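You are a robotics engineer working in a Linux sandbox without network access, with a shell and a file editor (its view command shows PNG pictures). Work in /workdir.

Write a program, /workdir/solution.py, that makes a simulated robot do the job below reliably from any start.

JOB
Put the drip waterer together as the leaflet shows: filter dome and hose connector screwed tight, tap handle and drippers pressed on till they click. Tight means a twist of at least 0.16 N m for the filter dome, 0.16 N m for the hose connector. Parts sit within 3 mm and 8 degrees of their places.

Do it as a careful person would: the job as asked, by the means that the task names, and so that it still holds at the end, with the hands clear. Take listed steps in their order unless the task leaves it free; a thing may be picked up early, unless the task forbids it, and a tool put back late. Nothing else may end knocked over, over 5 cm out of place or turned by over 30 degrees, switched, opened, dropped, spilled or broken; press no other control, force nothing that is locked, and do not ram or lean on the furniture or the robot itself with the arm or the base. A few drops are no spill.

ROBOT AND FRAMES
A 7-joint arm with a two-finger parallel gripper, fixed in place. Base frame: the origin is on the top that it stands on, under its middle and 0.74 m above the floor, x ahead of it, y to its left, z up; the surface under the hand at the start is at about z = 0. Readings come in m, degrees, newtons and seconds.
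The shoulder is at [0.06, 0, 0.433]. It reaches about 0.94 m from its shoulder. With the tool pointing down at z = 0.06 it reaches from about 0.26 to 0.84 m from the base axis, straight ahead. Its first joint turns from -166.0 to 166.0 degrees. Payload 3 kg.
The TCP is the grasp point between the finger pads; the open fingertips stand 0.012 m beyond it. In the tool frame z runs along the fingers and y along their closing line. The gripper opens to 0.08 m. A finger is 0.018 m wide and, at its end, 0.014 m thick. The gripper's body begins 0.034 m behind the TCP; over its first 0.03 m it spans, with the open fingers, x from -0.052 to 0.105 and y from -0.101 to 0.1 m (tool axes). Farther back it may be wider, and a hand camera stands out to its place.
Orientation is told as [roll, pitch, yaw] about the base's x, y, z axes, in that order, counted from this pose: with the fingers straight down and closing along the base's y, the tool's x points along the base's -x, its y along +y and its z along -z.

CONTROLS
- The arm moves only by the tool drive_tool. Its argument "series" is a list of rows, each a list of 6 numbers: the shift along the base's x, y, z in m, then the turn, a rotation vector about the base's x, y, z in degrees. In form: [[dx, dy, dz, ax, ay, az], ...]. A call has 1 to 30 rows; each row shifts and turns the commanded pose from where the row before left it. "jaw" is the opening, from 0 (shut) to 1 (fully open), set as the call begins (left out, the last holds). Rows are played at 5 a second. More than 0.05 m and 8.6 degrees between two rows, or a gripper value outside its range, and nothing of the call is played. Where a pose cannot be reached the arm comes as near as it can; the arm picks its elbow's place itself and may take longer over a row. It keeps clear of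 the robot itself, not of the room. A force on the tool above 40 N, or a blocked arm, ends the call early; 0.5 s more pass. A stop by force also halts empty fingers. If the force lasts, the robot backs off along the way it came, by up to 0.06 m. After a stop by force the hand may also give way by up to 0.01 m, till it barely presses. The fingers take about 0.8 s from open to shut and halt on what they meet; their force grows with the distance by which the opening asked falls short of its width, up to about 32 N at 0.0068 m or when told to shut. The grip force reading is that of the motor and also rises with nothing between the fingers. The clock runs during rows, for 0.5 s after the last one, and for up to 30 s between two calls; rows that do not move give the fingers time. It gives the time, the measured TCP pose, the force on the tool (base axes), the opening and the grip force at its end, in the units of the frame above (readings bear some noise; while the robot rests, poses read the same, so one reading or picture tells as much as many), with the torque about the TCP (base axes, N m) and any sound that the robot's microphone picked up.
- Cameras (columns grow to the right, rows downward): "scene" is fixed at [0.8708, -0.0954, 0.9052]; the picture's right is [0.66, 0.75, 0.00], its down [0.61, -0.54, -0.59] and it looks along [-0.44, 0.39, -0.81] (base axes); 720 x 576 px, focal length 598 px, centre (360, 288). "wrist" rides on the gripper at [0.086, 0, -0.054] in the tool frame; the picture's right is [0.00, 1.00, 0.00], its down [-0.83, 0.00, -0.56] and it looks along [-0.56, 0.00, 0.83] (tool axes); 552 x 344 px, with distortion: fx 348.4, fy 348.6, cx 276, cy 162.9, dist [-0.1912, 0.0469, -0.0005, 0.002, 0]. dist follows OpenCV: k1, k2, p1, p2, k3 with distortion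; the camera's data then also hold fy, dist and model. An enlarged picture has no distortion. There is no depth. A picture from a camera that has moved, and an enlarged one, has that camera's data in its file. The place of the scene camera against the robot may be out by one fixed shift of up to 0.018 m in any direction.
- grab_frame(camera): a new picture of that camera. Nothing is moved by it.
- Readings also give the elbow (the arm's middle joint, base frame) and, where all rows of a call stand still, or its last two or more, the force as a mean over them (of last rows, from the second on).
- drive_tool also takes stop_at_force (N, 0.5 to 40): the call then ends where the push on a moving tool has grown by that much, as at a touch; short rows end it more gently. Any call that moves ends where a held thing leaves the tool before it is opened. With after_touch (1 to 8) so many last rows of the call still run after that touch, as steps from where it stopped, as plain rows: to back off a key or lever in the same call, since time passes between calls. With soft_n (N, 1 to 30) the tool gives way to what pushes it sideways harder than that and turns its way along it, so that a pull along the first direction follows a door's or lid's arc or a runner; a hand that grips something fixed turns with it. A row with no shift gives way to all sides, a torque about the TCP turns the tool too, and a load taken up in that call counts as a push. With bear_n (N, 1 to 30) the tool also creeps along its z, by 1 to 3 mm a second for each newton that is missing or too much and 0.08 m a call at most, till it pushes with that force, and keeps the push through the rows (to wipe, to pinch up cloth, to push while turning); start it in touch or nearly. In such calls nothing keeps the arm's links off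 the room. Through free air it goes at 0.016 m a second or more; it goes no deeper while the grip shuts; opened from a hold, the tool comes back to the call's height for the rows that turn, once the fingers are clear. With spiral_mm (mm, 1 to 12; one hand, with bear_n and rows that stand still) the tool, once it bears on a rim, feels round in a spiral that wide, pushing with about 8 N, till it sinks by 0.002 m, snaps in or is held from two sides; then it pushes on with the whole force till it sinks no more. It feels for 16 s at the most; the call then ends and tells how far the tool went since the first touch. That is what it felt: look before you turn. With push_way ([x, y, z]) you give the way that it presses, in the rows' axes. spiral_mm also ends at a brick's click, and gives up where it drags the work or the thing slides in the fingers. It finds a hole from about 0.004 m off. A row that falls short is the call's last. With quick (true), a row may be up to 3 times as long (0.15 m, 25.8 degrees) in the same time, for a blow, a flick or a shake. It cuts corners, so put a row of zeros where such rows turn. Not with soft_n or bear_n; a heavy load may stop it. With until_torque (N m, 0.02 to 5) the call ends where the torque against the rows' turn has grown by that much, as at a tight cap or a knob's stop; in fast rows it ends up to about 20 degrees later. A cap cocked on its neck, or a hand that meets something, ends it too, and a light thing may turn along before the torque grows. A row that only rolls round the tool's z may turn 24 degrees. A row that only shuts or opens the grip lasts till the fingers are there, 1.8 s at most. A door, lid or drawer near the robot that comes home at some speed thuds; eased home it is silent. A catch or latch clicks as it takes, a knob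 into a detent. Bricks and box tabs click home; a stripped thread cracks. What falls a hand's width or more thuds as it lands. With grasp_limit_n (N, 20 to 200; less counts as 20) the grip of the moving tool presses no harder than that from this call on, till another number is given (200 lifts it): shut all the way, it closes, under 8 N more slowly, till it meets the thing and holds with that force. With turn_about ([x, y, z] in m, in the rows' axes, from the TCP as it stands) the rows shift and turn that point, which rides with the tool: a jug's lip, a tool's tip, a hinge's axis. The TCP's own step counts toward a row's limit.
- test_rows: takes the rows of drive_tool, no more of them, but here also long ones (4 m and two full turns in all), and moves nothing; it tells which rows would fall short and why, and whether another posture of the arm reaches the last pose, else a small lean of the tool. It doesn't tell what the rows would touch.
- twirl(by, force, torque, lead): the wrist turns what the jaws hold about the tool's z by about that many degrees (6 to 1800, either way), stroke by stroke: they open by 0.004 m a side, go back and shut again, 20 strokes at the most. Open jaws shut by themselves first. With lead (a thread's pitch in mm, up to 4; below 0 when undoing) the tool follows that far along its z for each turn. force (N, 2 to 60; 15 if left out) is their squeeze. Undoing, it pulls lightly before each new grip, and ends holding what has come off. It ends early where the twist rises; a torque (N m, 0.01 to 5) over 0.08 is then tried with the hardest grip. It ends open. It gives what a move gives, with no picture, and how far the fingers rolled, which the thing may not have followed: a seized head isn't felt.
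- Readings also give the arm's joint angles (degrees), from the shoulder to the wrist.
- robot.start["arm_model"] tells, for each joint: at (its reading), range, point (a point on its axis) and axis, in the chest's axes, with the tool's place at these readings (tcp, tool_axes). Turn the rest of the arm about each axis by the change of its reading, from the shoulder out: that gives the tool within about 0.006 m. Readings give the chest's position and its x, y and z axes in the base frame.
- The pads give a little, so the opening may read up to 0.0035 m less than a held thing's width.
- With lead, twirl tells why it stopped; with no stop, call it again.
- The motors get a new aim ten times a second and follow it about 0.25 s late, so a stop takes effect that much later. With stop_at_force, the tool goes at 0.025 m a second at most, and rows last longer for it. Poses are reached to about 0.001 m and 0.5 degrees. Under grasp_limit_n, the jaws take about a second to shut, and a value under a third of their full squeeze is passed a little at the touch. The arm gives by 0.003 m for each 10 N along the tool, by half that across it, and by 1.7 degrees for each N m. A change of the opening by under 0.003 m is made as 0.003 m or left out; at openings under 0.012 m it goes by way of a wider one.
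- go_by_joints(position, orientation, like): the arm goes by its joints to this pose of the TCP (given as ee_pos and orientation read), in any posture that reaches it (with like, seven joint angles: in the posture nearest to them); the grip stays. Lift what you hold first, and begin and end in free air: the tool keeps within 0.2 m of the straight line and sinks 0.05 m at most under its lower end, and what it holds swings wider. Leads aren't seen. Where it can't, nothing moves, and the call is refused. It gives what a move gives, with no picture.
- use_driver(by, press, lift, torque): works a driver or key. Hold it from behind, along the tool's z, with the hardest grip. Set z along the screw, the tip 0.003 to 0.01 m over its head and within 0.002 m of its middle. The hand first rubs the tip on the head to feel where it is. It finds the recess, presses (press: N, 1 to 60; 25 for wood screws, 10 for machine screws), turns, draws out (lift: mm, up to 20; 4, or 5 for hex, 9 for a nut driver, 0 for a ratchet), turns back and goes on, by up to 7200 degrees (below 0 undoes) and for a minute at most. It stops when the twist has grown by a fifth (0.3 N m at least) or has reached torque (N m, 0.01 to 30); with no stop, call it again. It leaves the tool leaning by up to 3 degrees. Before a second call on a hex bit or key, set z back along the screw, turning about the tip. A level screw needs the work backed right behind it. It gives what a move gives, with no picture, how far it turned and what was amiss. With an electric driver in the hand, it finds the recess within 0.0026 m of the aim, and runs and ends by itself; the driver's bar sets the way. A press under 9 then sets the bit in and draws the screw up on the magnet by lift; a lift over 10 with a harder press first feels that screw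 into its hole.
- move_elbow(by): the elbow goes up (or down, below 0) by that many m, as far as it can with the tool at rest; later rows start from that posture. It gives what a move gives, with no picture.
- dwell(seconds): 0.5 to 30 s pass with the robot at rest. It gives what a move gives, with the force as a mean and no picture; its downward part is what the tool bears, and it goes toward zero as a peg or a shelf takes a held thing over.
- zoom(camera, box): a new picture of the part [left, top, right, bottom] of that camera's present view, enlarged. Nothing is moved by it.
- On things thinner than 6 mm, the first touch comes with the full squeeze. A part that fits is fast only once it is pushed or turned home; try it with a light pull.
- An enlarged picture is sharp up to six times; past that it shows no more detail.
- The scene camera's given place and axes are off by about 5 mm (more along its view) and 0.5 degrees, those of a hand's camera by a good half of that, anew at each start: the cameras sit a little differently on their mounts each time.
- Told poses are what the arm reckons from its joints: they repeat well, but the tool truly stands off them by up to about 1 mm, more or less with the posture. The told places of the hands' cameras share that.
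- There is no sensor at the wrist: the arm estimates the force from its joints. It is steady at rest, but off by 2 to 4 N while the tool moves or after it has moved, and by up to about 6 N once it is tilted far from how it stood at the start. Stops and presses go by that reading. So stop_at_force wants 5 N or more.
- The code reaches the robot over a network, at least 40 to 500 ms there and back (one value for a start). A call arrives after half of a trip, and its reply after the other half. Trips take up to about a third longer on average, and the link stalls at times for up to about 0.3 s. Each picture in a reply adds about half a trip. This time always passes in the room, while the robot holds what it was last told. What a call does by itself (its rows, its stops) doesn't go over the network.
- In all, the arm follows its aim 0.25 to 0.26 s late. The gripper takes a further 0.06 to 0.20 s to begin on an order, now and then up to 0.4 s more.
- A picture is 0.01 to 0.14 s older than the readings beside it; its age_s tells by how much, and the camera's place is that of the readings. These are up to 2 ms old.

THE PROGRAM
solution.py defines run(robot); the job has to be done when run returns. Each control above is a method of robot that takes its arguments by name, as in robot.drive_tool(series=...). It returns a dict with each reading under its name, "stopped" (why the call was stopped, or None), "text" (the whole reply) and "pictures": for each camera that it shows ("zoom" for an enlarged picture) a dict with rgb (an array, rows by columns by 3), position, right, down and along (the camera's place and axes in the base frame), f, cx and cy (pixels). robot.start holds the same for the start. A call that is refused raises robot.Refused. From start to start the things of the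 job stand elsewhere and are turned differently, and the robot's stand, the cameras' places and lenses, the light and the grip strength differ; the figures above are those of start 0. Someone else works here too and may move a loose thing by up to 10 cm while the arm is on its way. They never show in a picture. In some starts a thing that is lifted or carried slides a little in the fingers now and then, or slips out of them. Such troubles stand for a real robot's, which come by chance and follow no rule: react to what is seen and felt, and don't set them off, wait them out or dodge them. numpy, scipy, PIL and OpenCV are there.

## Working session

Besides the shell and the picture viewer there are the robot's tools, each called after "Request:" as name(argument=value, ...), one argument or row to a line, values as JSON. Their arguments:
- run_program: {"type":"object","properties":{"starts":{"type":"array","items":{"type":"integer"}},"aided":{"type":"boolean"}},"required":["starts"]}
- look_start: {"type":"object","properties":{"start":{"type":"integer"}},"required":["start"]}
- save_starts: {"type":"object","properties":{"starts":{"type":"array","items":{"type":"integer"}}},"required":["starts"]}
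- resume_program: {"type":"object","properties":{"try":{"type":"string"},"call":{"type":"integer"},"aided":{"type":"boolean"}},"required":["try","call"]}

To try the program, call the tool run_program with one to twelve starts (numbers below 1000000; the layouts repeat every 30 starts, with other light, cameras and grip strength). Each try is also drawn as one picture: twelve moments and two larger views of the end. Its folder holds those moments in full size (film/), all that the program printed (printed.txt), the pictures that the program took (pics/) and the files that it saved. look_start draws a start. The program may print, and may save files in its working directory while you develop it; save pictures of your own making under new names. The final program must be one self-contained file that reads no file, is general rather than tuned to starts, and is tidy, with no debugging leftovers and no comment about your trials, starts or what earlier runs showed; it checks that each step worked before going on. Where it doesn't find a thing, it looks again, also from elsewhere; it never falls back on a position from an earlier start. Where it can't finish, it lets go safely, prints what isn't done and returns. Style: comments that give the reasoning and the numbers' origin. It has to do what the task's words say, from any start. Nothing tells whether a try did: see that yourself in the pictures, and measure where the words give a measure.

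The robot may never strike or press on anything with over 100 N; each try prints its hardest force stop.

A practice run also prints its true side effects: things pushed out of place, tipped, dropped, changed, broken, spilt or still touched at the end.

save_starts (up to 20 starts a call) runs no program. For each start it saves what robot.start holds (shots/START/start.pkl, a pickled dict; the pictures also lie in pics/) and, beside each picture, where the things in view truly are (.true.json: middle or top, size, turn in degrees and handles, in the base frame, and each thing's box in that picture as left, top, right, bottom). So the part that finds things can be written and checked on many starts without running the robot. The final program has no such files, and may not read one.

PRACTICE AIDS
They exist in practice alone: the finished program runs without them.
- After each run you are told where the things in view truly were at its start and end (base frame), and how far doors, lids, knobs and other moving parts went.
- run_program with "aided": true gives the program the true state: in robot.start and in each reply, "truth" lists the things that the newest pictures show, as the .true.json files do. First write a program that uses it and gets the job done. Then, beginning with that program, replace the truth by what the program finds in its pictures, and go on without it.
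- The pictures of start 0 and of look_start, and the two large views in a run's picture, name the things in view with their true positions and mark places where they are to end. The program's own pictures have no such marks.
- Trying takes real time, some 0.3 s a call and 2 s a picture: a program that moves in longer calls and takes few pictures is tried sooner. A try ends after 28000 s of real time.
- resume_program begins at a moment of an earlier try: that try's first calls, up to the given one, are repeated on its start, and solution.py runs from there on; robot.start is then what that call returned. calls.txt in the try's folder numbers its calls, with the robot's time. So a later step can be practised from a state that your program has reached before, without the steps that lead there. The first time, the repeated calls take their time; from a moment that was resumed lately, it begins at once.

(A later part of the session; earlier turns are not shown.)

```bash
cd /workdir && cat src/i_plan.py src/e_see.py
```

```text
# ---------------------------------------------------------------------------
# Choosing how to take a part, where to set it down, and how to bring it to its seat.
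# ---------------------------------------------------------------------------

STANDOFF = 40.0     # from where the hand goes straight in
STROKE = 90.0       # how far the hand turns a screwed part between two grips
HOVER = 16.0        # between a part's foot and what it is to go on


@dataclass
class Move:
    """A pose of the tool, the posture from which it is reached in a straight line, and their cost."""
    tool: np.ndarray
    start: np.ndarray
    cost: float
    hold: Hold = None
    opening: float = None
    rest: tuple = None      # what the part is to be set down in; None if it goes to its seat
    skew: float = 0.0       # how far the closing fingers will swing it


def tight(room, enough):
    """A cost that grows as the room shrinks below `enough`."""
    return 2 * np.maximum(0, 1 - room / enough) ** 2


class Planner:
    def __init__(self, arm, bench):
        self.arm, self.bench = arm, bench
        self.whim = 0.0         # chance added to the costs, so that a new try need not repeat a failed one

    def cheapest(self, costs, work_out, most=60):
        """The best of the moves that work_out(k) gives, trying the k of least cost first."""
        costs, best = costs + self.whim * self.arm.random.uniform(size=len(costs)), None
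        for tried, k in enumerate(np.argsort(costs)):
            if not np.isfinite(costs[k]) or (best is not None and (costs[k] + 0.4 > best.cost or tried > most)):
                break
            move = work_out(k)
            if move is not None:
                move.cost += costs[k]
                best = move if best is None or move.cost < best.cost else best
        return best

    def reach(self, T, start, blocks, then=None, stroke=0.0):
        """The move from the pose `start` straight to T, if the arm can make it, go on to `then` and turn the hand."""
        best = None
        for q, cost in itertools.islice(self.arm.choices(T, blocks), 5):
            if best is not None and cost > best.cost:
                break
            ends = [follow(q, end) for end in (start, then) if end is not None]
            if all(end is not None and np.abs(end - q).max() < 40 for end in ends):
                ends = np.array(ends + [q + stroke * np.eye(7)[6]])
                cost += max(0.0, awkwardness(ends).max() - awkwardness(q))
                if joint_margin(ends).min() > 1 and arm_clearance(ends, blocks + STAND).min() > 6 and (best is None or cost < best.cost):
                    best = Move(T, ends[0], cost)
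        return best

    def grips(self, part, T, hold, pitches, sides):
        """Poses of the tool in the part's frame for that hold, and their costs."""
        standing = abs(T[2, 2]) > 0.9
        spins = [0] if not part.round else np.arange(0, 360 if hold.out else 180, 15) if standing else [0, -12, 12, -24, 24]
        spin, pitch, flip, back, side = grid(spins if hold.axis != "z" else [0], pitches, [0, 180], hold.backs, sides)
        level = heading(np.cross(T[2, :3], UP)) if part.round and not standing else 0.0
        along = {"x": turn("z", 90), "y": np.eye(4), "z": turn("x", 90)}[hold.axis]
        G = (turn("z", level + spin) @ shift(hold.out, 0, hold.height) @ along @ turn("y", pitch) @ FINGERS_DOWN
             @ turn("z", flip) @ shift(side, 0, -back))
        tool = T @ G
        tilt, slope = angle(tool[:, :3, 2], -UP), np.degrees(np.arcsin(np.abs(tool[:, 2, 1]).clip(0, 1)))
        keep = (tilt < 66) & (slope < 30)
        off_middle = (back - hold.backs[0]) / 12 + np.abs(side) / 12
        return G[keep], ((tilt / 60) ** 2 + slope / 15 + off_middle + (hold.axis == "z"))[keep]

    def settings(self, part, G, opening, rest, share=1.0):
        """For grips G, tool poses that set the part down on z = 0 in that rest; and costs, inf where none does."""
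        up = part.resting(rest, 0, 0, 0, 0)[2, :3] @ G[:, :3, :3]         # in the tool's axes
        if part.round and rest[0] % 180:                                  # it may lie on any side
            axis = G[:, 2, :3]
            side = unit(np.cross(axis, [0, 1, 0]))
            side = np.where(np.abs(axis[:, 1:2]) > 0.7, [0, 0, -1], side * -np.sign(side[:, 2:] + 1e-9))
            up = axis * np.cos(np.radians(rest[0])) + side * np.sin(np.radians(rest[0]))
        exact = np.degrees(np.arctan2(up[:, 0], -up[:, 2]))
        poses, costs = np.tile(np.eye(4), (len(G), 1, 1)), np.full(len(G), np.inf)
        most = part.lean if rest == UPRIGHT else 36.0       # on its side it settles from almost any tilt
        for lean in np.linspace(0, share * most, 5):
            tilt = exact - np.clip(exact, -lean, lean)
            todo = np.isinf(costs) & (np.abs(tilt) < 62) & (np.abs(up[:, 1]) < 0.45)
            if todo.any():
                T = (turn("y", tilt) @ FINGERS_DOWN @ turn("x", -np.degrees(np.arcsin(up[:, 1].clip(-1, 1)))))[todo]
                T = shift(z=-place(T @ inv(G[todo]), part.points)[..., 2].min(-1)) @ T
                room = hand_clearance(T, opening, [TABLE])
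                poses[todo] = T
                costs[todo] = np.where(room > 1, (tilt[todo] / 60) ** 2 + 2 * (lean / most) ** 2 + tight(room, 4), np.inf)
        return poses, costs

    def pick(self, part, T, rest, spare):
        """The best way to take the part at pose T: for setting it down in `rest`, or else for mounting it."""
        blocks = self.bench.obstacles(but=part, margin=2)
        own = [block.moved(T) for block in part.blocks]
        options = []
        for hold in part.holds:
            opening = hold.opening + spare
            if rest is None and not hold.final:
                continue
            if rest is None:
                G, costs = self.grips(part, T, hold, [0, -10, 10, -20, 20] if part.joint == "clicked" else [0], [0])
            else:
                G, costs = self.grips(part, T, hold, np.arange(-180, 180, 4), [-5, 0, 5])
                above = place(T @ G, finger_points(opening))[..., 2].min(-1) > self.bench.ground(part.middle(T)) - 8
                # Some of the lean is kept in hand, as the grip never comes out just as planned.
                G, costs = G[above], costs[above] + self.settings(part, G[above], hold.opening, rest, 0.75)[1]
            G, costs = G[costs < np.inf], costs[costs < np.inf]
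            rooms = np.min([hand_clearance(T @ G @ shift(z=-back), opening, blocks + STAND + TRUNK) for back in (0, STANDOFF)], 0)
            rooms = np.minimum(rooms, clearance(place(T @ G, PALM_POINTS), own))
            options += [(cost + tight(room, 5), grip, hold) for cost, room, grip in zip(costs, rooms, G) if room > 0.4]

        seatings = {}

        def work_out(k):
            _, grip, hold = options[k]
            move = self.reach(T @ grip, T @ grip @ shift(z=-STANDOFF), blocks, shift(z=15) @ T @ grip)
            if move is not None and rest is None:
                key = np.round(inv(grip)[:3, 2:], 2).tobytes()         # grips that differ only by a spin mount alike
                if key not in seatings:
                    seatings[key] = self.mount(part, grip, hold)
                if seatings[key] is None:
                    return None
                move.cost += seatings[key].cost
            if move is not None:
                move.hold, move.opening, move.rest = hold, hold.opening + spare, rest
            return move

        return self.cheapest(np.array([option[0] for option in options]), work_out)

    def mount(self, part, grip, hold):
        """The best way to bring the part, held in that grip, down on its seat."""
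        blocks = self.bench.obstacles(but=part, margin=2)
        seat = self.bench.seat(part)
        T = seat @ shift(z=part.drop) @ turn("z", np.arange(0, 360, 15 if part.round else 180)) @ grip
        swings = (0, -STROKE / 2, -STROKE) if part.joint == "screwed" else (0,)
        rooms = np.min([hand_clearance(seat @ turn("z", swing) @ inv(seat) @ T, hold.width + 7, blocks + STAND + TRUNK) for swing in swings], 0)
        rise = part.rise - part.drop + HOVER
        # The camera has to see the part's foot and the seat from where the hand hovers.
        eye = at(shift(z=rise) @ T, 86, 0, -54)
        mounted = [block.moved(other.pose) for other in self.bench.parts if other.mounted and other.seat[0] != part.seat[0] for block in other.blocks]
        blind = clearance(np.linspace(eye, at(seat, z=part.rise), 16).swapaxes(0, 1), mounted) < 3
        lengthwise = (T[:, :3, 0] @ seat[:3, 0]) ** 4         # then the part hides the fittings that tell where the seat is
        costs = np.where(rooms > 0.4, tight(rooms, 7) + 3 * blind + lengthwise, np.inf)
        return self.cheapest(costs, lambda k: self.reach(
            T[k], shift(z=rise) @ T[k], blocks, shift(z=STANDOFF) @ T[k], stroke=-swings[-1]))

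    def spots(self, part):
        """Free spots on the mat, and their costs: least near the part, where the arm works at ease."""
        points = place(self.bench.manifold, np.c_[(*grid(np.arange(-360, 361, 30), np.arange(-125, 141, 22)), np.full(325, MAT_TOP + 16))])
        blocks = [block for block in self.bench.obstacles(but=part) if at(block.pose, z=block.half[2])[2] > MAT_TOP + 1]
        room = clearance(points[:, None], blocks + STAND, far=100) - part.radius
        ease = length(points[:, :2] - SHOULDER[:2])
        costs = ((ease - 450) / 170) ** 2 + 2 * tight(room, 60) + length(points - part.middle()) / 300
        costs[room < 22] = np.inf
        chosen = []
        for k in np.argsort(costs):
            if np.isfinite(costs[k]) and len(chosen) < 10 and all(length(points[k] - points[j]) > 45 for j in chosen):
                chosen.append(k)
        return points[chosen] * [1, 1, 0] + [0, 0, MAT_TOP], costs[chosen]

    def put(self, part, grip, hold, rest):
        """The best way to set the held part down in that rest, where its next step can be taken."""
        opening = hold.opening
        (pose,), (cost,) = self.settings(part, grip[None], opening, rest)
        if np.isinf(cost):
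            return None
        blocks = self.bench.obstacles(but=part, margin=4)
        points, costs = self.spots(part)
        k, yaw = grid(np.arange(len(points)), np.arange(0, 360, 20))
        T = shift(*points[k].T) @ turn("z", yaw) @ shift(*-part.middle(pose @ inv(grip))[:2]) @ pose
        others = [block for block in blocks if at(block.pose, z=block.half[2])[2] > MAT_TOP + 1] + STAND + TRUNK
        rooms = np.min([hand_clearance(T @ shift(z=-back), opening, others) for back in (0, STANDOFF)], 0)
        costs = np.where(rooms > 5, costs[k] + tight(rooms, 20), np.inf)

        def work_out(k):
            move = self.reach(T[k], shift(z=25) @ T[k], blocks, T[k] @ shift(z=-STANDOFF))
            if move is not None and (rest != UPRIGHT or not part.round):
                then = self.take(part, self.settled(part, T[k] @ inv(grip), rest), last_resort=False)
                if then is None:
                    return None
                move.cost += then.cost
            return move

        return self.cheapest(costs, work_out, most=60 if rest == UPRIGHT and part.round else 6)

    def settled(self, part, T, rest):
        """The pose that the part settles in when it is let go at T on the mat."""
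        middle = part.middle(T)
        still = part.resting(rest, 0, 0, 0, 0)
        axis = 2 if rest[0] % 180 else 0
        return part.resting(rest, heading(T[:3, axis]) - heading(still[:3, axis]), middle[0], middle[1], MAT_TOP)

    def take(self, part, T, last_resort=True):
        """The pick that brings the part at pose T nearest to its seat."""
        standing = part.tilt(T) < 15
        aims = [(None, 0)] * int(standing) + [(UPRIGHT, 0)] * int(last_resort or not standing)
        if last_resort and len(part.rests) > 1:
            # Else it is first laid down where it is easier to take. At the end of the arm's reach the
            # hand has no choice of direction; then the closing fingers swing the part into line.
            aims += [(part.rests[1], skew) for skew in (0, 12, -12, 24, -24, 36, -36)]
        for rest, skew in aims:
            move = self.pick(part, part.skewed(T, skew), rest, spare=abs(skew) / 3)
            if move is not None:
                move.skew = skew
                return move
        return None


# ---------------------------------------------------------------------------
# Pictures, colours, and fitting a known shape to its outline.
# ---------------------------------------------------------------------------

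def ramp(value, none, full):
    return np.clip((value - none) / (full - none), 0, 1)


# How well a pixel suits a colour, from 0 to 1. The picture is balanced so that the mat is a
# neutral grey of brightness v = 1; a = log(red / green) and b = log(blue / green). The limits lie
# midway between the things' measured colours: wood (0.25, -0.35), brass (0.3, -1.2), the handle
# (0.7, -0.7), red (1.0, -0.05), green (-0.7, -0.6), the dome (-0.2, 0.25), the base plate (-0.2, -0.1),
# white (0.04, 0.02) and black (0.04, 0.07).
COLOURS = {
    "red": lambda a, b, v: np.minimum(ramp(a, 0.35, 0.7), ramp(b + 0.42 * a, -0.06, 0.06)),
    "orange": lambda a, b, v: np.minimum(ramp(a + 0.22 * b, 0.2, 0.4), ramp(b + 0.42 * a, 0.06, -0.06)),
    "yellow": lambda a, b, v: np.minimum(ramp(-b - a, 0.15, 0.5), ramp(a, -0.25, -0.05)),
    "green": lambda a, b, v: np.minimum(ramp(-a, 0.25, 0.55), ramp(-b, 0.2, 0.45)),
    "blue": lambda a, b, v: ramp(b - 0.6 * a, 0.06, 0.2),
    "black": lambda a, b, v: ramp(v, 1.0, 0.65) * ramp(b + a / 2, 0.01, 0.06) * ramp(np.hypot(a - 0.04, b - 0.07), 0.16, 0.1),
    "white": lambda a, b, v: ramp(v + 6 * np.minimum(a, 0.05), 1.15, 1.55) * ramp(np.hypot(a - 0.04, b - 0.02), 0.14, 0.08),
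    "plate": lambda a, b, v: np.minimum(ramp(-a, 0.05, 0.15), ramp(v, 0.95, 0.8)) * (b < 0.03) * (a > -0.45),
    "dark": lambda a, b, v: ramp(v, 1.4, 0.7),
}


class Picture:
    """An undistorted picture. `told` is its camera's pose as told, `pose` as we believe it."""

    def __init__(self, raw, correction=np.eye(4), mat=None, opening=None, tool=None):
        self.told = frame(np.c_[raw["right"], raw["down"], raw["along"]], 1000 * np.array(raw["position"]))
        self.pose = self.told @ correction
        self.f, self.centre = raw["f"], np.array([raw["cx"], raw["cy"]]) - 0.5
        self.raw = cv2.GaussianBlur(np.asarray(raw["rgb"], np.float32), (0, 0), 0.9)
        self.size = self.raw.shape[:2]
        self.opening, self.tool = opening, tool
        self.balance(np.median(self.raw, (0, 1)).mean() * np.ones(3) if mat is None else mat)

    def balance(self, mat):
        self.rgb = self.raw / np.float32(mat)
        logs = np.log(self.rgb + 0.065)       # the offset calms the grain in dark pixels
        self.tones = logs[..., 0] - logs[..., 1], logs[..., 2] - logs[..., 1], self.rgb.mean(-1)
        self.maps = {}

    def colour(self, name):
        if name not in self.maps:
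            self.maps[name] = COLOURS[name](*self.tones).astype(np.float32)
        return self.maps[name]

    def lens(self, points):
        """Pixels of points that are told in the camera's axes."""
        return self.f * points[..., :2] / np.maximum(points[..., 2:], 1.0) + self.centre

    def pixels(self, points):
        return self.lens(place(inv(self.pose), points))

    def scale(self, point):
        """Pixels for each millimetre at the point."""
        return self.f / max(1.0, at(inv(self.pose), *point)[2])

    def on_level(self, pixels, z):
        rays = (pixels - self.centre) / self.f @ self.pose[:3, :2].T + self.pose[:3, 2]
        return self.pose[:3, 3] + rays * (z - self.pose[2, 3]) / np.minimum(rays[..., 2:], -1e-3)

    def inside(self, pixels, border=0):
        return ((pixels >= border) & (pixels <= np.array(self.size[::-1]) - 1 - border)).all(-1)

    def sample(self, image, pixels):
        return map_coordinates(image, [pixels[..., 1], pixels[..., 0]], order=1, mode="nearest")

    def paint(self, pieces, view):
        """The mask of convex pieces whose frame stands at `view` in the camera's axes."""
        mask = np.zeros(self.size, np.uint8)
        for piece in pieces:
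            points = place(view, piece)
            if (points[:, 2] > 5).sum() >= 3:
                corners = np.clip(self.lens(points[points[:, 2] > 5]), -8000, 8000)
                cv2.fillConvexPoly(mask, cv2.convexHull(np.rint(16 * corners).astype(np.int32)), 1, shift=4)
        return mask


def lathe(*profile, sides=32):
    """The convex solid that the (radius, height) pairs sweep round z."""
    a = np.arange(sides) * 2 * np.pi / sides
    return np.vstack([np.c_[r * np.cos(a), r * np.sin(a), np.full(sides, float(z))] for r, z in profile])


def brick(half_x, half_y, z0, z1, edge=0.0):
    """A box round z whose edges are rounded with the radius `edge`."""
    signs = np.stack(grid([-1, 1], [-1, 1], [-1, 1]), -1)
    ways = unit(np.stack(grid([0, 1], [0, 1], [0, 1]), -1)[1:].astype(float))
    corner = np.array([half_x, half_y, (z1 - z0) / 2]) - edge + edge * ways
    return np.unique((signs[:, None] * corner).reshape(-1, 3), axis=0) + [0, 0, (z0 + z1) / 2]


def grown(mask, pixels):
    return cv2.dilate(mask, np.ones((2 * int(pixels) + 1,) * 2, np.uint8))


@dataclass
class Sight:
    """A shape in a picture. view(x) is its pose in the camera's axes, given the unknowns x."""
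    picture: Picture
    pieces: list
    colour: str
    view: object
    hidden: np.ndarray = None
    support: float = 0.0        # the share of the outline that lay on an edge in the last fit
    count: int = 0

    def outline(self, x):
        """Points of the shape on its visible outline, and the outward normals in the picture."""
        picture, view = self.picture, self.view(x)
        points, normals = [], []
        for piece in self.pieces:
            pixels = picture.lens(place(view, piece))
            hull = cv2.convexHull(pixels.astype(np.float32), returnPoints=False)[:, 0]
            sides = pixels[np.roll(hull, -1)] - pixels[hull]
            ends = np.cumsum(length(sides))
            marks = np.linspace(0, ends[-1], int(np.clip(ends[-1] / 4, 8, 200)), endpoint=False)
            i = np.searchsorted(ends, marks, side="right")
            share = 1 - (ends[i] - marks) / length(sides)[i]
            points.append(piece[hull[i]] + share[:, None] * (piece[np.roll(hull, -1)[i]] - piece[hull[i]]))
            normals.append(unit(sides[i, ::-1] * [1, -1]))
        points, normals = np.vstack(points), np.vstack(normals)
        pixels = picture.lens(place(view, points))
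        keep = picture.inside(pixels, 4) & (picture.sample(picture.paint(self.pieces, view), pixels + 2 * normals) == 0)
        if self.hidden is not None:
            keep &= picture.sample(self.hidden, pixels) == 0
        return points[keep], normals[keep]

    def edges(self, x, reach):
        """For points on the outline, where the edge of the colour lies within `reach` mm of each."""
        picture, view = self.picture, self.view(x)
        points, normals = self.outline(x)
        seen = place(view, points)
        mm = np.median(seen[:, 2]) / picture.f if len(points) else 1.0
        n = int(np.clip(reach / mm, 2, 60))
        offsets = np.arange(-n - 4, n + 5)
        lines = picture.lens(seen)[:, None] + offsets[:, None] * normals[:, None]
        colour = picture.sample(picture.colour(self.colour), lines)
        rgb = np.stack([picture.sample(picture.rgb[..., k], lines) for k in range(3)], -1)
        # The colour tells which edge it is; the steepest change of the picture tells just where.
        fall = (colour[:, :-8] + colour[:, 2:-6] - colour[:, 6:-2] - colour[:, 8:]) / 2
        slope = length(rgb[:, 2:] - rgb[:, :-2])
        merit = (np.maximum(fall, 0) + 0.04 * colour[:, 1:-7]) * np.sqrt(slope[:, 3:-3])
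        merit *= np.exp(-0.5 * (offsets[4:-4] / (n + 1)) ** 2)
        peak = (slope[:, 3:-3] >= slope[:, 2:-4]) & (slope[:, 3:-3] >= slope[:, 4:-2])
        row, k = np.arange(len(points)), np.argmax(merit * peak, 1)
        before, top, after = (slope[row, k + j] for j in (2, 3, 4))
        found = k - n + 0.5 * (after - before) / np.maximum(2 * top - before - after, 1e-6)
        weight = ramp((merit * peak)[row, k], 0.005, 0.1) * ramp(top, 0.02, 0.06)
        return points, normals, picture.lens(seen) + np.clip(found, -n - 1, n + 1)[:, None] * normals, weight, mm


def fit(sights, spread, reach, x=None):
    """The unknowns that lay the shapes' outlines on the pictures' edges.

    `spread` is how far from zero each unknown is expected to be, and `reach` how far off
    (in mm) the outlines may be at first. Returns the unknowns and their remaining spread.
    """
    spread = np.asarray(spread, float)
    x = np.zeros(len(spread)) if x is None else x.copy()
    for far in np.r_[np.geomspace(reach, 0.7, 5), 0.7]:
        found = [sight.edges(x, far) for sight in sights]

        def misses(x):
            return [np.sum((s.picture.lens(place(s.view(x), points)) - edge) * normals, -1) * mm
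                    for s, (points, normals, edge, _, mm) in zip(sights, found)]

        # Neighbouring points share their errors, so an outline counts as 40 points of 0.15 mm at most.
        trust = np.concatenate([w * min(1.0, 40 / max(len(w), 1)) / max(0.15, 0.5 * mm) ** 2 for *_, w, mm in found])
        soft = np.concatenate([np.full(len(w), max(far / 3, 0.8 * mm)) for *_, w, mm in found])
        r = np.concatenate(misses(x))
        J = np.stack([(np.concatenate(misses(x + 0.01 * e)) - r) / 0.01 for e in np.eye(len(x))], -1)
        dx = np.zeros(len(x))
        for _ in range(4):
            w = trust / (1 + ((r + J @ dx) / soft) ** 2) ** 2
            H = J.T @ (w[:, None] * J) + np.diag(spread ** -2)
            dx = -np.linalg.solve(H, J.T @ (w * r) + x / spread ** 2)
        x = x + dx
    for sight, miss, (*_, w, mm) in zip(sights, misses(x), found):
        sight.count = len(w)
        sight.support = float(np.mean((np.abs(miss) < max(0.45, mm)) * np.minimum(1, 3 * w))) if len(w) else 0.0
    return x, np.sqrt(np.diag(np.linalg.inv(H)))
```

```bash
cd /workdir && cat src/a_geo.py src/dev.py sim.py t4.py build.py lg.py
```

```text
import itertools
from dataclasses import dataclass, field

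import cv2
import numpy as np
from scipy.ndimage import map_coordinates
from scipy.optimize import least_squares
from scipy.spatial.transform import Rotation

# ---------------------------------------------------------------------------
# Poses: 4 x 4 matrices, or stacks of them. Millimetres and degrees throughout.
# ---------------------------------------------------------------------------

UP = np.array([0.0, 0.0, 1.0])


def identity(shape):
    T = np.zeros(shape + (4, 4))
    T[...] = np.eye(4)
    return T


def shift(x=0.0, y=0.0, z=0.0):
    T = identity(np.broadcast(x, y, z).shape)
    T[..., 0, 3], T[..., 1, 3], T[..., 2, 3] = x, y, z
    return T


def turn(axis, degrees):
    i, j = {"x": (1, 2), "y": (2, 0), "z": (0, 1)}[axis]
    a = np.radians(degrees)
    T = identity(np.shape(a))
    T[..., i, i] = T[..., j, j] = np.cos(a)
    T[..., j, i], T[..., i, j] = np.sin(a), -np.sin(a)
    return T


def frame(R, p):
    T = np.eye(4)
    T[:3, :3], T[:3, 3] = R, p
    return T


def step(v):
    """The pose given by a shift v[:3] and a rotation vector v[3:]."""
    return frame(Rotation.from_rotvec(v[3:6], degrees=True).as_matrix(), v[:3])


def inv(T):
    return np.linalg.inv(T)


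def place(T, points):
    """Points (n, 3) of the frame or frames T, told in the frame around."""
    return np.asarray(points, float) @ np.swapaxes(T[..., :3, :3], -1, -2) + T[..., None, :3, 3]


def at(T, x=0.0, y=0.0, z=0.0):
    return T[..., :3, :3] @ np.array([x, y, z], float) + T[..., :3, 3]


def difference(A, B):
    """Shift and rotation vector, in the outer axes, that lead from pose A to pose B."""
    w = Rotation.from_matrix(B[:3, :3] @ A[:3, :3].T).as_rotvec(degrees=True)
    return np.r_[B[:3, 3] - A[:3, 3], w]


def length(v):
    return np.sqrt(np.einsum("...i,...i", v, v))


def unit(v):
    return v / np.maximum(length(v), 1e-9)[..., None]


def angle(u, v):
    return np.degrees(np.arccos(np.clip(np.sum(unit(u) * unit(v), -1), -1, 1)))


def wrap(degrees, period=360.0):
    return (degrees + period / 2) % period - period / 2


def heading(v):
    return np.degrees(np.arctan2(v[..., 1], v[..., 0]))


def grid(*axes):
    """All combinations of the values, as one flat array for each axis."""
    return [a.ravel() for a in np.meshgrid(*axes, indexing="ij")]


import time as _time, pickle as _pickle
VERBOSE = True
_LOG = []
def note(*a):
    if not _LOG: _LOG.append(open('log.txt', 'w'))
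    print(*a, file=_LOG[0], flush=True)
def log(*a):
    note(*[np.round(x, 2).tolist() if isinstance(x, (np.ndarray, float, np.floating)) else x for x in a])
def trace(control, arguments, r):
    if not VERBOSE: return
    a = {k: v for k, v in arguments.items() if k not in ('series', 'position', 'orientation', 'like')}
    extra = [l for l in r['text'].split('\n') if not l.startswith(('clock', 'ee_pos', 'orientation', 'force:', 'mean force', 'wrist_torque', 'grip_width', 'finger_force', 'joint', 'elbow', 'chest', 'stop'))]
    s = ''
    if 'series' in arguments: s = (np.sum(arguments['series'], 0) * [1000, 1000, 1000, 1, 1, 1]).round(1).tolist()
    if 'like' in arguments: s = 'dq %.1f' % np.abs(np.array(arguments['like']) - r['joint angles']).max()
    note('   .', r['clock'], control[:5], s, a or '', (np.array(r['ee_pos']) * 1000).round(1).tolist(), r['orientation'], 'F', r['force'], 'T', r['wrist_torque'], 'w', round(r['grip_width'] * 1000, 1), r['finger_force'], (r['stopped'] or '')[:110], extra or '')
SHOW = [0]
def show(tag, sights, x, up=1):
    if SHOW is None: return
    pics = []
    for s in sights:
        if not any(s.picture is p for p in pics): pics.append(s.picture)
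    p = pics[-1]
    im = np.ascontiguousarray(np.clip(p.raw, 0, 255).astype(np.uint8)[:, :, ::-1])
    for s in sights:
        if s.picture is p:
            for u in p.lens(place(s.view(x), s.outline(x)[0])): cv2.circle(im, tuple(int(k) for k in np.rint(u)), 0, (255, 0, 255), -1)
    SHOW[0] += 1
    cv2.putText(im, f'{SHOW[0]} {tag} ' + ' '.join(f'{s.support:.2f}/{s.count}' for s in sights if s.picture is p), (3, 14), 0, .45, (0, 255, 255), 1)
    cv2.imwrite(f'dbg_{SHOW[0]:03d}_{tag.replace(" ", "_")}.jpg', im)
def save_state(job, tag):
    b = job.bench
    _pickle.dump(dict(M=b.manifold, corr=job.eyes.correction, mat=job.eyes.mat, mount=job.eyes.mount, lens=(job.eyes.lens.size, job.eyes.lens.f, job.eyes.lens.centre), parts=[(p.pose, p.sure, p.mounted) for p in b.parts],
                      held=None if b.held is None else b.parts.index(b.held), grip=b.grip, hold=None if b.held is None else b.held.holds.index(job.hold)), open(f'state_{tag}.pkl', 'wb'))
    note('STATE', tag, 'clock', job.arm.reply['clock'])
def load_state(robot):
    import base64
    st = _pickle.loads(base64.b64decode(STATE))
    job = Job.__new__(Job); job.hold = job.home = None; job.arm = Arm(robot); e = job.eyes = Eyes.__new__(Eyes)
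    e.arm, e.mount, e.correction, e.mat = job.arm, st['mount'], st['corr'], st['mat']
    e.lens = Picture.__new__(Picture); e.lens.size, e.lens.f, e.lens.centre = st['lens']
    b = job.bench = e.bench = Bench(st['M']); job.planner = Planner(job.arm, b)
    for p, v in zip(b.parts, st['parts']): p.pose, p.sure, p.mounted = v
    if st['held'] is not None:
        b.held = b.parts[st['held']]; job.hold = b.held.holds[st['hold']]; job.carry(st['grip'])
    return job
def keep(tag, picture):
    SHOW[0] += 1
    im = np.ascontiguousarray(np.clip(picture.raw, 0, 255).astype(np.uint8)[:, :, ::-1]); cv2.putText(im, f'{SHOW[0]} {tag}', (3, 14), 0, .45, (0, 255, 255), 1)
    cv2.imwrite(f'dbg_{SHOW[0]:03d}_{tag.replace(" ", "_")}.jpg', im)
    p = {k: getattr(picture, k) for k in ('told', 'pose', 'f', 'centre', 'opening', 'tool')}; p['raw'] = np.uint8(np.clip(picture.raw + .5, 0, 255)); p['mat'] = (picture.raw / picture.rgb)[np.isfinite(picture.raw / picture.rgb).all(-1)][0]
    _pickle.dump(p, open(f'dbg_{SHOW[0]:03d}.pkl', 'wb'))
# offline planning test: python sim.py seed_from seed_to [-v] ; fake robot + fake eyes
import sys,glob,pickle,time,json
src=''.join(open(f).read() for f in sorted(glob.glob('src/?_*.py')))
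exec(src)
V='-v' in sys.argv
def log(*a):
    if V: print('   ',*[np.round(x,2).tolist() if isinstance(x,(np.ndarray,float,np.floating)) else x for x in a])
save_state=trace=show=keep=lambda *a,**k:None
class Fake:
    class Refused(Exception): pass
    def __init__(s,st): s.start=st; s.q=np.array(st['joint angles']); s.w=.08; s.n=0; s.width=0
    def reply(s,stopped=None):
        T=tool_pose(s.q); s.n+=1
        return {'ee_pos':(T[:3,3]/1000).tolist(),'orientation':Rotation.from_matrix(T[:3,:3]@FINGERS_DOWN[:3,:3]).as_euler('xyz',degrees=True).tolist(),'joint angles':s.q.tolist(),'grip_width':s.w,'force':[0,0,0],'stopped':stopped,'text':'','clock':0,'wrist_torque':[0,0,0]}
    def dwell(s,seconds): return s.reply()
    def go_by_joints(s,position,orientation,like): s.q=np.array(like); return s.reply()
    def drive_tool(s,series,jaw=None,**k):
        if jaw is not None: s.w=max(jaw*.08,s.width/1000 if jaw==0 else 0)
        T=tool_pose(s.q)
        for r in series:
            T=frame(Rotation.from_rotvec(r[3:],degrees=True).as_matrix()@T[:3,:3],T[:3,3]+1000*np.array(r[:3]))
            q=follow(s.q,T)
            if q is None: print('   row falls short'); return s.reply('short')
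            s.q=q
        return s.reply()
try: L=pickle.load(open('lay.pkl','rb'))
except OSError:
    L=[]
    for k in range(11):
        d=pickle.load(open(f'runs/007_start{k}/data.pkl','rb')); L.append((d['truth'],d['M']))
    pickle.dump(L,open('lay.pkl','wb'))
def scene(seed):
    rng=np.random.default_rng(seed); s=seed%11; th,M=L[s]
    B=Bench(M)
    for p in B.parts:
        t=th.get(p.name)
        for tries in range(200):
            c=1000*np.array(t['centre']) if t else at(M,rng.uniform(230,380),rng.uniform(-120,120),20)
            if tries or rng.random()<0.15*(seed>=11): c=c+np.r_[unit(rng.normal(size=2))*rng.uniform(20,100),0]
            tilt=t['tilt'] if t else 90
            rest=min(p.rests,key=lambda r:abs(r[0]+r[1]-tilt))
            p.pose=p.resting(rest,rng.uniform(0,360),c[0],c[1],B.ground(c))
            if p is B.parts[0] and not tries and clearance(place(p.pose,p.skin),B.obstacles(but=p)+STAND)>-1: break
            if clearance(place(p.pose,p.skin),[k for k in B.obstacles(but=p) if at(k.pose,z=k.half[2])[2]>9]+STAND)>12 and length(c-SHOULDER)<985 and abs(at(inv(M),*c)[1])<150 and abs(at(inv(M),*c)[0])<390: break
        p.sure=1
    return B,pickle.load(open(f'shots/{s}/start.pkl','rb'))
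def one(seed):
    B,st=scene(seed); R=Fake(st); job=Job(R); job.arm.read(R.reply()); job.bench=job.eyes.bench=B; job.planner=Planner(job.arm,B); e=job.eyes
    e.snap=lambda *a:type('P',(),{'pose':job.arm.pose@e.mount})(); e.glance=lambda:None
    B.measure=lambda pics,part:part.pose; B.refine=lambda pics,part,T:(T,[1]*3); e.in_hand=lambda o:B.grip
    o=[]; pick=job.pick
    def pk(part,move,pics): o[-1]+={None:'M',UPRIGHT:'s'}.get(move.rest,'r')+'%d'%angle(move.tool[:3,2],-UP)+('k%d'%move.skew if move.skew else ''); R.width=move.hold.width; pick(part,move,pics)
    job.pick=pk
    e.overlook(0,-60); t0=time.time()
    for part in B.parts:
        o.append(part.name.split()[-1][:4]+':' if 'drip' not in part.name else part.name[:3]+':')
        try:
            job.fetch(part); job.hover(part); job.arm.slide(shift(z=part.drop)@job.home); job.let_go(job.hold.width+7); job.arm.slide(shift(z=45)@job.arm.pose)
        except Trouble as x:
            o[-1]+=f' **{x} @{at(inv(B.manifold),*part.middle())[:2].round()} r{length(part.middle()[:2]-SHOULDER[:2]):.0f} t{part.tilt():.0f}**'
            if '-x' in sys.argv: raise
            B.held=None; job.arm.load=np.zeros((0,3)); R.q=np.array(st['joint angles']); job.arm.read(R.reply())
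        part.pose=B.seat(part); part.mounted=True
    return f'{seed} '+' '.join(o)+f' {time.time()-t0:.0f}s'
if __name__=='__main__':
    from multiprocessing import Pool
    seeds=range(int(sys.argv[1]),int(sys.argv[2]))
    for l in (map(one,seeds) if len(seeds)==1 else Pool().imap(one,seeds)):
        if '**' in l or '-f' not in sys.argv: print(l,flush=True)
exec(open('t2.py').read().split("if __name__=='__main__':\n  for seed")[0])
st=pickle.load(open('runs/021_start4/state_done4.pkl','rb'))
B,arm,P,part=setup(4,4); B.manifold=st['M']
for p,v in zip(B.parts,st['parts']): p.pose,p.sure,p.mounted=v
for roll in (12,-12):
    T=shift(582.8,128.3,11.2)@turn('z',38.7+90)@turn('y',roll)@turn('x',86.5)@shift(z=-14)
    print(heading(T[:3,2]),[at(inv(B.manifold),*at(T,x,0,20)) for x in(-24,24)], place(T,part.points)[:,2].min())
    blocks=B.obstacles(but=part,margin=2)
    for hold in part.holds:
        G,c=P.grips(part,T,hold,np.arange(-180,180,4),[-5,0,5]); print(hold.axis,len(G))
        if not len(G): continue
        for rest in (UPRIGHT,part.rests[1]):
            c2=P.settings(part,G,hold.opening,rest,.75)[1]; ok=c2<np.inf
            rooms=hand_clearance(T@G,hold.opening,blocks+STAND+TRUNK)
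            print(rest,ok.sum(),rooms.max(),rooms[ok].max() if ok.any() else None, who((T@G)[np.argmax(rooms)],hold.opening,blocks))
import sys,re,glob,base64
# python build.py [extra dev main] [state.pkl]   |  python build.py final
files=sorted(glob.glob('src/?_*.py'))
if sys.argv[1:]==['final']:
    s=''.join(open(f).read() for f in files)
    s=''.join(l for l in s.splitlines(True) if not l.rstrip().endswith('# DEV')).rstrip()+'\n'
else:
    k=[i for i,f in enumerate(files) if 'a_geo' in f][0]
    s=''.join(open(f).read() for f in files[:k+1]+['src/dev.py']+files[k+1:])
    if len(sys.argv)>2: s+='\nSTATE = %r\n'%base64.b64encode(open(sys.argv[2],'rb').read())
    if len(sys.argv)>1: s+=open(sys.argv[1]).read()
open('solution.py','w').write(s); compile(s,'solution.py','exec'); print(len(s.splitlines()),'lines')
import sys,re
# compact view of log.txt: python lg.py run [from_clock] [to_clock] ; skips go_by/dwell lines unless -a
a=[x for x in sys.argv[1:] if x[0]!='-']; t0=float(a[1]) if len(a)>1 else 0; t1=float(a[2]) if len(a)>2 else 1e9; t=0
for l in open(f'runs/{a[0]}/log.txt'):
    l=l.rstrip()
    if l.startswith('   . '):
        t=float(l.split()[1])
        if '-q' in sys.argv or ('-a' not in sys.argv and l.split()[2] in('go_by','dwell') and 'stopped' not in l): continue
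        l=re.sub(r'\[.stop(ped|s so).*','',l); l=re.sub(r'the force on the tool changed.*','F',l); l=l.replace('0.0, ','0,').replace(', ',',').replace('-0,','0,').replace("'",'')
    if t0<=t<=t1: print(l[:330])
```

```bash
cd /workdir && cat src/b_kin.py && cat t2.py t5.py ed.py
```

```text
# ---------------------------------------------------------------------------
# The arm's kinematics. The lengths are the distances between the joint axes
# that robot.start["arm_model"] tells; the joints turn about z y z y z y z.
# ---------------------------------------------------------------------------

SHOULDER = np.array([60.0, 0.0, 433.0])
UPPER_ARM = np.array([82.5, 0.0, 316.0])
FOREARM = np.array([-82.5, 0.0, 384.0])
WRIST_TO_TCP = np.array([-88.0, 0.0, 207.0])
JOINT_LOW = np.array([-164.0, -99.0, -164.0, 6.0, -164.0, -33.0, -209.0])
JOINT_HIGH = np.array([164.0, 99.0, 164.0, 174.0, 164.0, 179.0, 119.0])
FINGERS_DOWN = turn("y", 180.0)      # the pose that the robot calls orientation [0, 0, 0]


def link_frames(q):
    """Frames of the upper arm, the forearm, the two wrist links and the tool at joint angles q."""
    q = np.moveaxis(np.asarray(q, float), -1, 0)
    upper = shift(*SHOULDER) @ turn("z", q[0]) @ turn("y", q[1]) @ turn("z", q[2])
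    fore = upper @ shift(*UPPER_ARM) @ turn("y", q[3])
    wrist = fore @ shift(*FOREARM) @ turn("z", q[4])
    bent = wrist @ turn("y", q[5])
    return upper, fore, wrist, bent, bent @ shift(*WRIST_TO_TCP) @ turn("z", q[6])


def tool_pose(q):
    return link_frames(q)[-1]


def joint_margin(q):
    return np.minimum(q - JOINT_LOW, JOINT_HIGH - q)


def postures(T, last=np.arange(-204.0, 116.0, 4.0)):
    """Joint angles (n, 7) that reach the tool pose T, in closed form for each angle of the last joint."""
    bent = T @ turn("z", -last) @ shift(*-WRIST_TO_TCP)
    w = np.einsum("nji,nj->ni", bent[:, :3, :3], bent[:, :3, 3] - SHOULDER)
    a, b = length(UPPER_ARM), length(FOREARM)
    cosine = (length(w) ** 2 - a * a - b * b) / (2 * a * b)
    elbow = np.degrees(np.arccos(np.clip(cosine, -1, 1))) + angle(UPPER_ARM, FOREARM)
    u = turn("y", -elbow)[:, :3, :3] @ UPPER_ARM + FOREARM
    sine = -w[:, 1] / u[:, 0]
    ok = (np.abs(cosine) < 1) & (np.abs(sine) < 1)
    bent, w, u, elbow, last = bent[ok], w[ok], u[ok], elbow[ok], last[ok]
    roll = np.degrees(np.arcsin(sine[ok]))
    found = []
    for q5 in (roll, wrap(180 - roll)):
        q6 = wrap(np.degrees(np.arctan2(u[:, 0] * np.cos(np.radians(q5)), u[:, 2]) - np.arctan2(w[:, 0], w[:, 2])))
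        R = bent @ turn("y", -q6) @ turn("z", -q5) @ turn("y", -elbow)
        q1, q2 = heading(R[:, :2, 2]), angle(R[:, :3, 2], UP)
        q3 = np.degrees(np.arctan2(R[:, 2, 1], -R[:, 2, 0]))
        found.append(np.c_[q1, q2, q3, elbow, q5, q6, last])
        found.append(np.c_[wrap(q1 + 180), -q2, wrap(q3 + 180), elbow, q5, q6, last])
    q = np.vstack(found)
    return q[joint_margin(q).min(1) > 2]


def follow(q, T):
    """The posture at pose T that the least joint motion from q leads to, as in a straight move; or None."""
    q = np.array(q, float)
    weight = np.r_[np.ones(3), np.full(3, 4.0)]       # one degree counts as 4 mm
    for _ in range(25):
        upper, fore, wrist, bent, tool = link_frames(q)
        error = difference(tool, T) * weight
        if length(error) < 0.1:
            return q if joint_margin(q).min() > 1 else None
        axes = np.array([UP, turn("z", q[0])[:3, 1], upper[:3, 2], fore[:3, 1], wrist[:3, 2], bent[:3, 1], tool[:3, 2]])
        levers = tool[:3, 3] - np.array([F[:3, 3] for F in (upper, upper, upper, fore, wrist, wrist, tool)])
        J = (np.c_[np.radians(np.cross(axes, levers)), axes] * weight).T
        dq = J.T @ np.linalg.solve(J @ J.T + 0.02 * np.eye(6), error)
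        q += dq / max(1.0, np.abs(dq).max() / 8)
    return None


def awkwardness(q):
    """Low for postures with the elbow up, a plain wrist and room left in every joint."""
    cramped = np.sum(np.maximum(0, 1 - joint_margin(q) / [30, 20, 30, 12, 30, 20, 30]) ** 2, -1)
    straight = np.maximum(0, 1 - (q[..., 3] - 27) / 25) ** 2
    return 4 * cramped + 2 * straight + (q[..., 2] / 70) ** 2 + (q[..., 4] / 110) ** 2


# ---------------------------------------------------------------------------
# What the robot has to keep clear of, and its own shape.
# ---------------------------------------------------------------------------

@dataclass
class Block:
    """A box, or a cylinder round its z, with its middle at `pose`."""
    pose: np.ndarray
    half: np.ndarray
    round: bool = False

    def __post_init__(self):
        self.back, self.span = inv(self.pose), length(self.half)

    def moved(self, T, grown=0.0):
        return Block(T @ self.pose, self.half + grown, self.round)

    def distance(self, points):
        """From the surface; below zero inside."""
        p = np.abs(self.back[:3, :3] @ points.reshape(-1, 3).T + self.back[:3, 3:])
        if self.round:
            p = np.array([np.sqrt(p[0] ** 2 + p[1] ** 2), p[2]])
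        d = p - self.half[-len(p):, None]
        return (np.sqrt((np.maximum(d, 0) ** 2).sum(0)) + np.minimum(d.max(0), 0)).reshape(points.shape[:-1])

    def skin(self, spacing):
        """Points all over the surface."""
        counts = np.ceil(2 * self.half / spacing).astype(int) + 1
        p = np.stack(grid(*[np.linspace(-1, 1, n) for n in counts]), -1)
        p = p[np.abs(p).max(1) > 0.999]
        if self.round:
            p[:, :2] = unit(p[:, :2]) * np.abs(p[:, :2]).max(1, keepdims=True)
        return place(self.pose, p * self.half)


def box(xs, ys, zs):
    low, high = np.array([xs, ys, zs], float).T
    return Block(shift(*(low + high) / 2), (high - low) / 2)


def post(radius, z0, z1, x=0.0, y=0.0):
    return Block(shift(x, y, (z0 + z1) / 2), np.array([radius, radius, (z1 - z0) / 2]), True)


# The hand in its own axes: the robot's description, refined from a side view of the hand.
CAMERA_HOUSING = Block(shift(93.5, 0, -67.5) @ turn("y", -34.1), np.array([13.0, 17.0, 13.0]))
PALM = [
    box((-20, 20), (-102, 102), (-60, -34)),
    box((-29, 29), (-102, 102), (-107, -60)),
    box((-45, 45), (-102, 102), (-155, -107)),
    box((-52, -29), (-19, 19), (-84, -47)),
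    Block(shift(57, 0, -86) @ turn("y", -23.0), np.array([32.0, 6.0, 6.0])),
    CAMERA_HOUSING,
]
PALM_POINTS = np.vstack([b.skin(s) for b, s in zip(PALM, (14, 22, 35, 14, 16, 13))])
# One finger with its pad at y = 0; the corners of its tip are cut off by 3 mm.
FINGER = [box((-6, 6), (0, 14), (9, 12)), box((-9, 9), (0, 14.5), (-8, 9)),
          box((-10, 10), (0, 21), (-20, -8)), box((-11, 11), (0, 27), (-34, -20))]
FINGER_POINTS = np.vstack([b.skin(s) for b, s in zip(FINGER, (7, 9, 12, 14))])
# Balls round the links: the link's number in link_frames, the middle there, the radius.
LINK_BALLS = [(1, (0, 0, 0), 95), (1, (-82, 0, 120), 70), (1, (-82, 0, 220), 70), (2, (0, 0, -90), 85),
              (2, (0, 45, 0), 70), (2, (0, -45, 0), 70), (3, (-88, 0, -15), 65), (3, (-88, 0, 55), 50)]
# The robot's stand as the scene camera shows it: foot, plate and the pole on the plate; then the trunk.
STAND = [post(100, 0, 60), box((-220, 140), (-140, 220), (55, 103)), post(50, 100, 1500, -185, 165)]
TRUNK = [post(78, 100, 300, 60), box((-95, 60), (-95, 95), (100, 200)), post(115, 300, 500, 60)]


def finger_points(opening):
    one = FINGER_POINTS + [0, opening / 2, 0]
    return np.vstack([one, one * [1, -1, 1]])


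def clearance(points, blocks, radii=0.0, far=55.0):
    """For each set of points (..., n, 3), its least distance from the blocks, up to `far`."""
    shape = points.shape[:-2]
    points = points.reshape((-1,) + points.shape[-2:])
    middle = points.mean(1)
    reach = (length(points - middle[:, None]) + radii).max(1)
    least = np.full(len(points), far)
    # Most blocks are too far off to matter, which the ball round each of them shows cheaply.
    apart = length(middle[:, None] - np.reshape([block.pose[:3, 3] for block in blocks], (-1, 3))) - reach[:, None]
    for block, gap in zip(blocks, apart.min(0, initial=np.inf)):
        if gap - block.span < far:
            near = block.distance(middle) - reach < least
            if near.any():
                least[near] = np.minimum(least[near], (block.distance(points[near]) - radii).min(-1))
    return least.reshape(shape)


def hand_clearance(T, opening, blocks):
    """The palm counts as 2 mm thicker, as its shape is known less well than the fingers'."""
    return np.minimum(clearance(place(T, finger_points(opening)), blocks),
                      clearance(place(T, PALM_POINTS), blocks) - 2)


def arm_clearance(q, blocks):
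    """The links' distance from the blocks, and the hand's from the forearm and the upper arm."""
    frames = link_frames(q)
    balls = np.stack([at(frames[link], *middle) for link, middle, _ in LINK_BALLS], -2)
    radii = np.array([radius for _, _, radius in LINK_BALLS], float)
    corners = place(frames[-1], [(100, 0, -70), (0, 90, -60), (0, -90, -60), (0, 90, -140), (0, -90, -140)])
    own = np.concatenate([balls[..., :4, :], place(frames[0], [(0, 0, 150), (0, 0, 250)])], -2)
    folded = length(corners[..., None, :] - own[..., None, :, :]).min((-1, -2)) - 90
    return np.minimum(clearance(balls, blocks, radii), folded)


exec(open('sim.py').read().split("if __name__")[0])
np.set_printoptions(suppress=True,precision=1,linewidth=200)
def setup(seed,k):
    B,st=scene(seed); R=Fake(st); arm=Arm(R); P=Planner(arm,B)
    for p in B.parts[:k]: p.pose=B.seat(p); p.mounted=True
    return B,arm,P,B.parts[k]
def who(T,opening,blocks):
    r=[(float(hand_clearance(T,opening,[b])),at(b.pose).round().tolist(),b.half.tolist()) for b in blocks]; return sorted(r)[:2]
if __name__=='__main__':
  for seed,k in((0,0),(3,2)):
    B,arm,P,part=setup(seed,k); print(part.name,at(inv(B.manifold),*part.middle()),B.manifold[:2,3],heading(B.manifold[:2,0]))
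    h=part.holds[0]; G,c=P.grips(part,part.pose,h,[0],[0]); blocks=B.obstacles(but=part,margin=2)
    print(np.array([hand_clearance(part.pose@g,h.opening,blocks+STAND+TRUNK) for g in G])); print(who(part.pose@G[0],h.opening,blocks+STAND+TRUNK))
    print(P.mount(part,G[0],h) is None)
    seat=B.seat(part);T = seat @ shift(z=part.drop) @ turn("z", np.arange(0, 360, 15)) @ G[0]
    print(hand_clearance(T,h.width+7,blocks+STAND+TRUNK)); print(who(T[0],h.width+7,blocks+STAND+TRUNK))
    print([ (arm.best_posture(t,blocks)[0] is not None, P.reach(t,shift(z=50)@t,blocks) is not None, P.reach(t,shift(z=50)@t,blocks,seat@turn('z',-90)@inv(seat)@t) is not None) for t in T[::3]])
import glob,pickle,json,sys
exec(''.join(open(f).read() for f in sorted(glob.glob('src/?_*.py'))))
from PIL import Image
log=lambda *a:None
np.set_printoptions(suppress=True,precision=2,linewidth=200)
def pic(f,st):
    j=json.load(open(f[:-4]+'.json')); j['rgb']=np.array(Image.open(f).convert('RGB'))
    return Picture(j,st['corr'],st['mat'])
if __name__=='__main__':
    st=pickle.load(open('runs/020_start0/state_done2.pkl','rb'))
    F=sorted(glob.glob('runs/020_start0/pics/*zoom.png')); P=[]
    c=np.array([471,136,29.])
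    for f in F[-90:]:
        p=pic(f,st)
        if p.f>380 and p.inside(p.pixels(c),110) and all(angle(p.pose[:3,2],q.pose[:3,2])>15 for q in P): P.append(p); print(f,p.f,p.pose[:3,2])
    T0=shift(*c)@turn('z',-120.9+90)@turn('x',104)@shift(z=-29.5)
    def mk(s): return [lathe((s[0],0),(s[0],s[1])),lathe((s[2],s[1]),(s[3],s[4]-s[6]),(s[3]-s[5],s[4]),(10,s[4]+s[7]))]
    s=np.array([25.2,17.6,22.3,22.3,56.2,1.4,2.2,0]); x=np.zeros(6+3*len(P))
    def run(s,x,reach):
        S=[Sight(p,mk(s),'blue',lambda x,k=k,p=p:inv(p.pose)@shift(*x[6+3*k:9+3*k])@T0@shift(z=29.5)@step(x[:6])@shift(z=-29.5)) for k,p in enumerate(P)]
        x,_=fit(S,[5,5,5,10,10,1]+[.3]*(3*len(P)),reach,x); return S,x
    S,x=run(s,x,8); print(x[:6],[round(q.support,2) for q in S])
    for it in range(0):
        found=[q.edges(x,1.5 if it<2 else .8) for q in S]
        def res(v):
            out=[]
            for q,(pts,nr,e,w,mm) in zip(S,found):
                px=np.vstack([q.picture.lens(place(q.view(v[8:]),pc)) for pc in mk(v[:8])]); n=len(mk(s)[0])
                own=(pts[:,2]<s[1]+.01)&(length(pts[:,:2])>s[0]-1)
                sup=np.where(own,(px[:n]@nr.T).max(0),(px[n:]@nr.T).max(0))
                out.append((sup-np.sum(e*nr,1))*mm*np.sqrt(w))
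            return np.r_[np.concatenate(out),v[14:]*2,v[13]]
        r=least_squares(res,np.r_[s,x],loss='cauchy',f_scale=.3); s,x=r.x[:8],r.x[8:]
        S,x=run(s,x,2); print(s,x[:6],[round(q.support,2) for q in S], at(T0@shift(z=29.5)@step(x[:6])@shift(z=-29.5),z=s[4]/2))
    ims=[]
    for q in S[:6]:
        p=q.picture; im=cv2.resize(np.uint8(np.clip(p.raw,0,255))[:,:,::-1],None,fx=1.5,fy=1.5)
        for u in p.lens(place(q.view(x),q.outline(x)[0])): cv2.circle(im,tuple(int(k) for k in np.rint(u*1.5+.25)),0,(255,0,255),-1)
        u=p.pixels(c[None])[0]*1.5; ims.append(cv2.getRectSubPix(im,(420,420),tuple(map(float,u))))
    cv2.imwrite('v/a.png',np.vstack([np.hstack(ims[:3]),np.hstack(ims[3:6])]))
def sub(f,a,b,n=1):
    s=open(f).read(); assert s.count(a)>=1,(f,a); open(f,'w').write(s.replace(a,b) if n==0 else s.replace(a,b,n))
def between(f,a,b,new):
    s=open(f).read(); i=s.index(a); j=s.index(b,i) if b else len(s); open(f,'w').write(s[:i]+new+s[j:])
```

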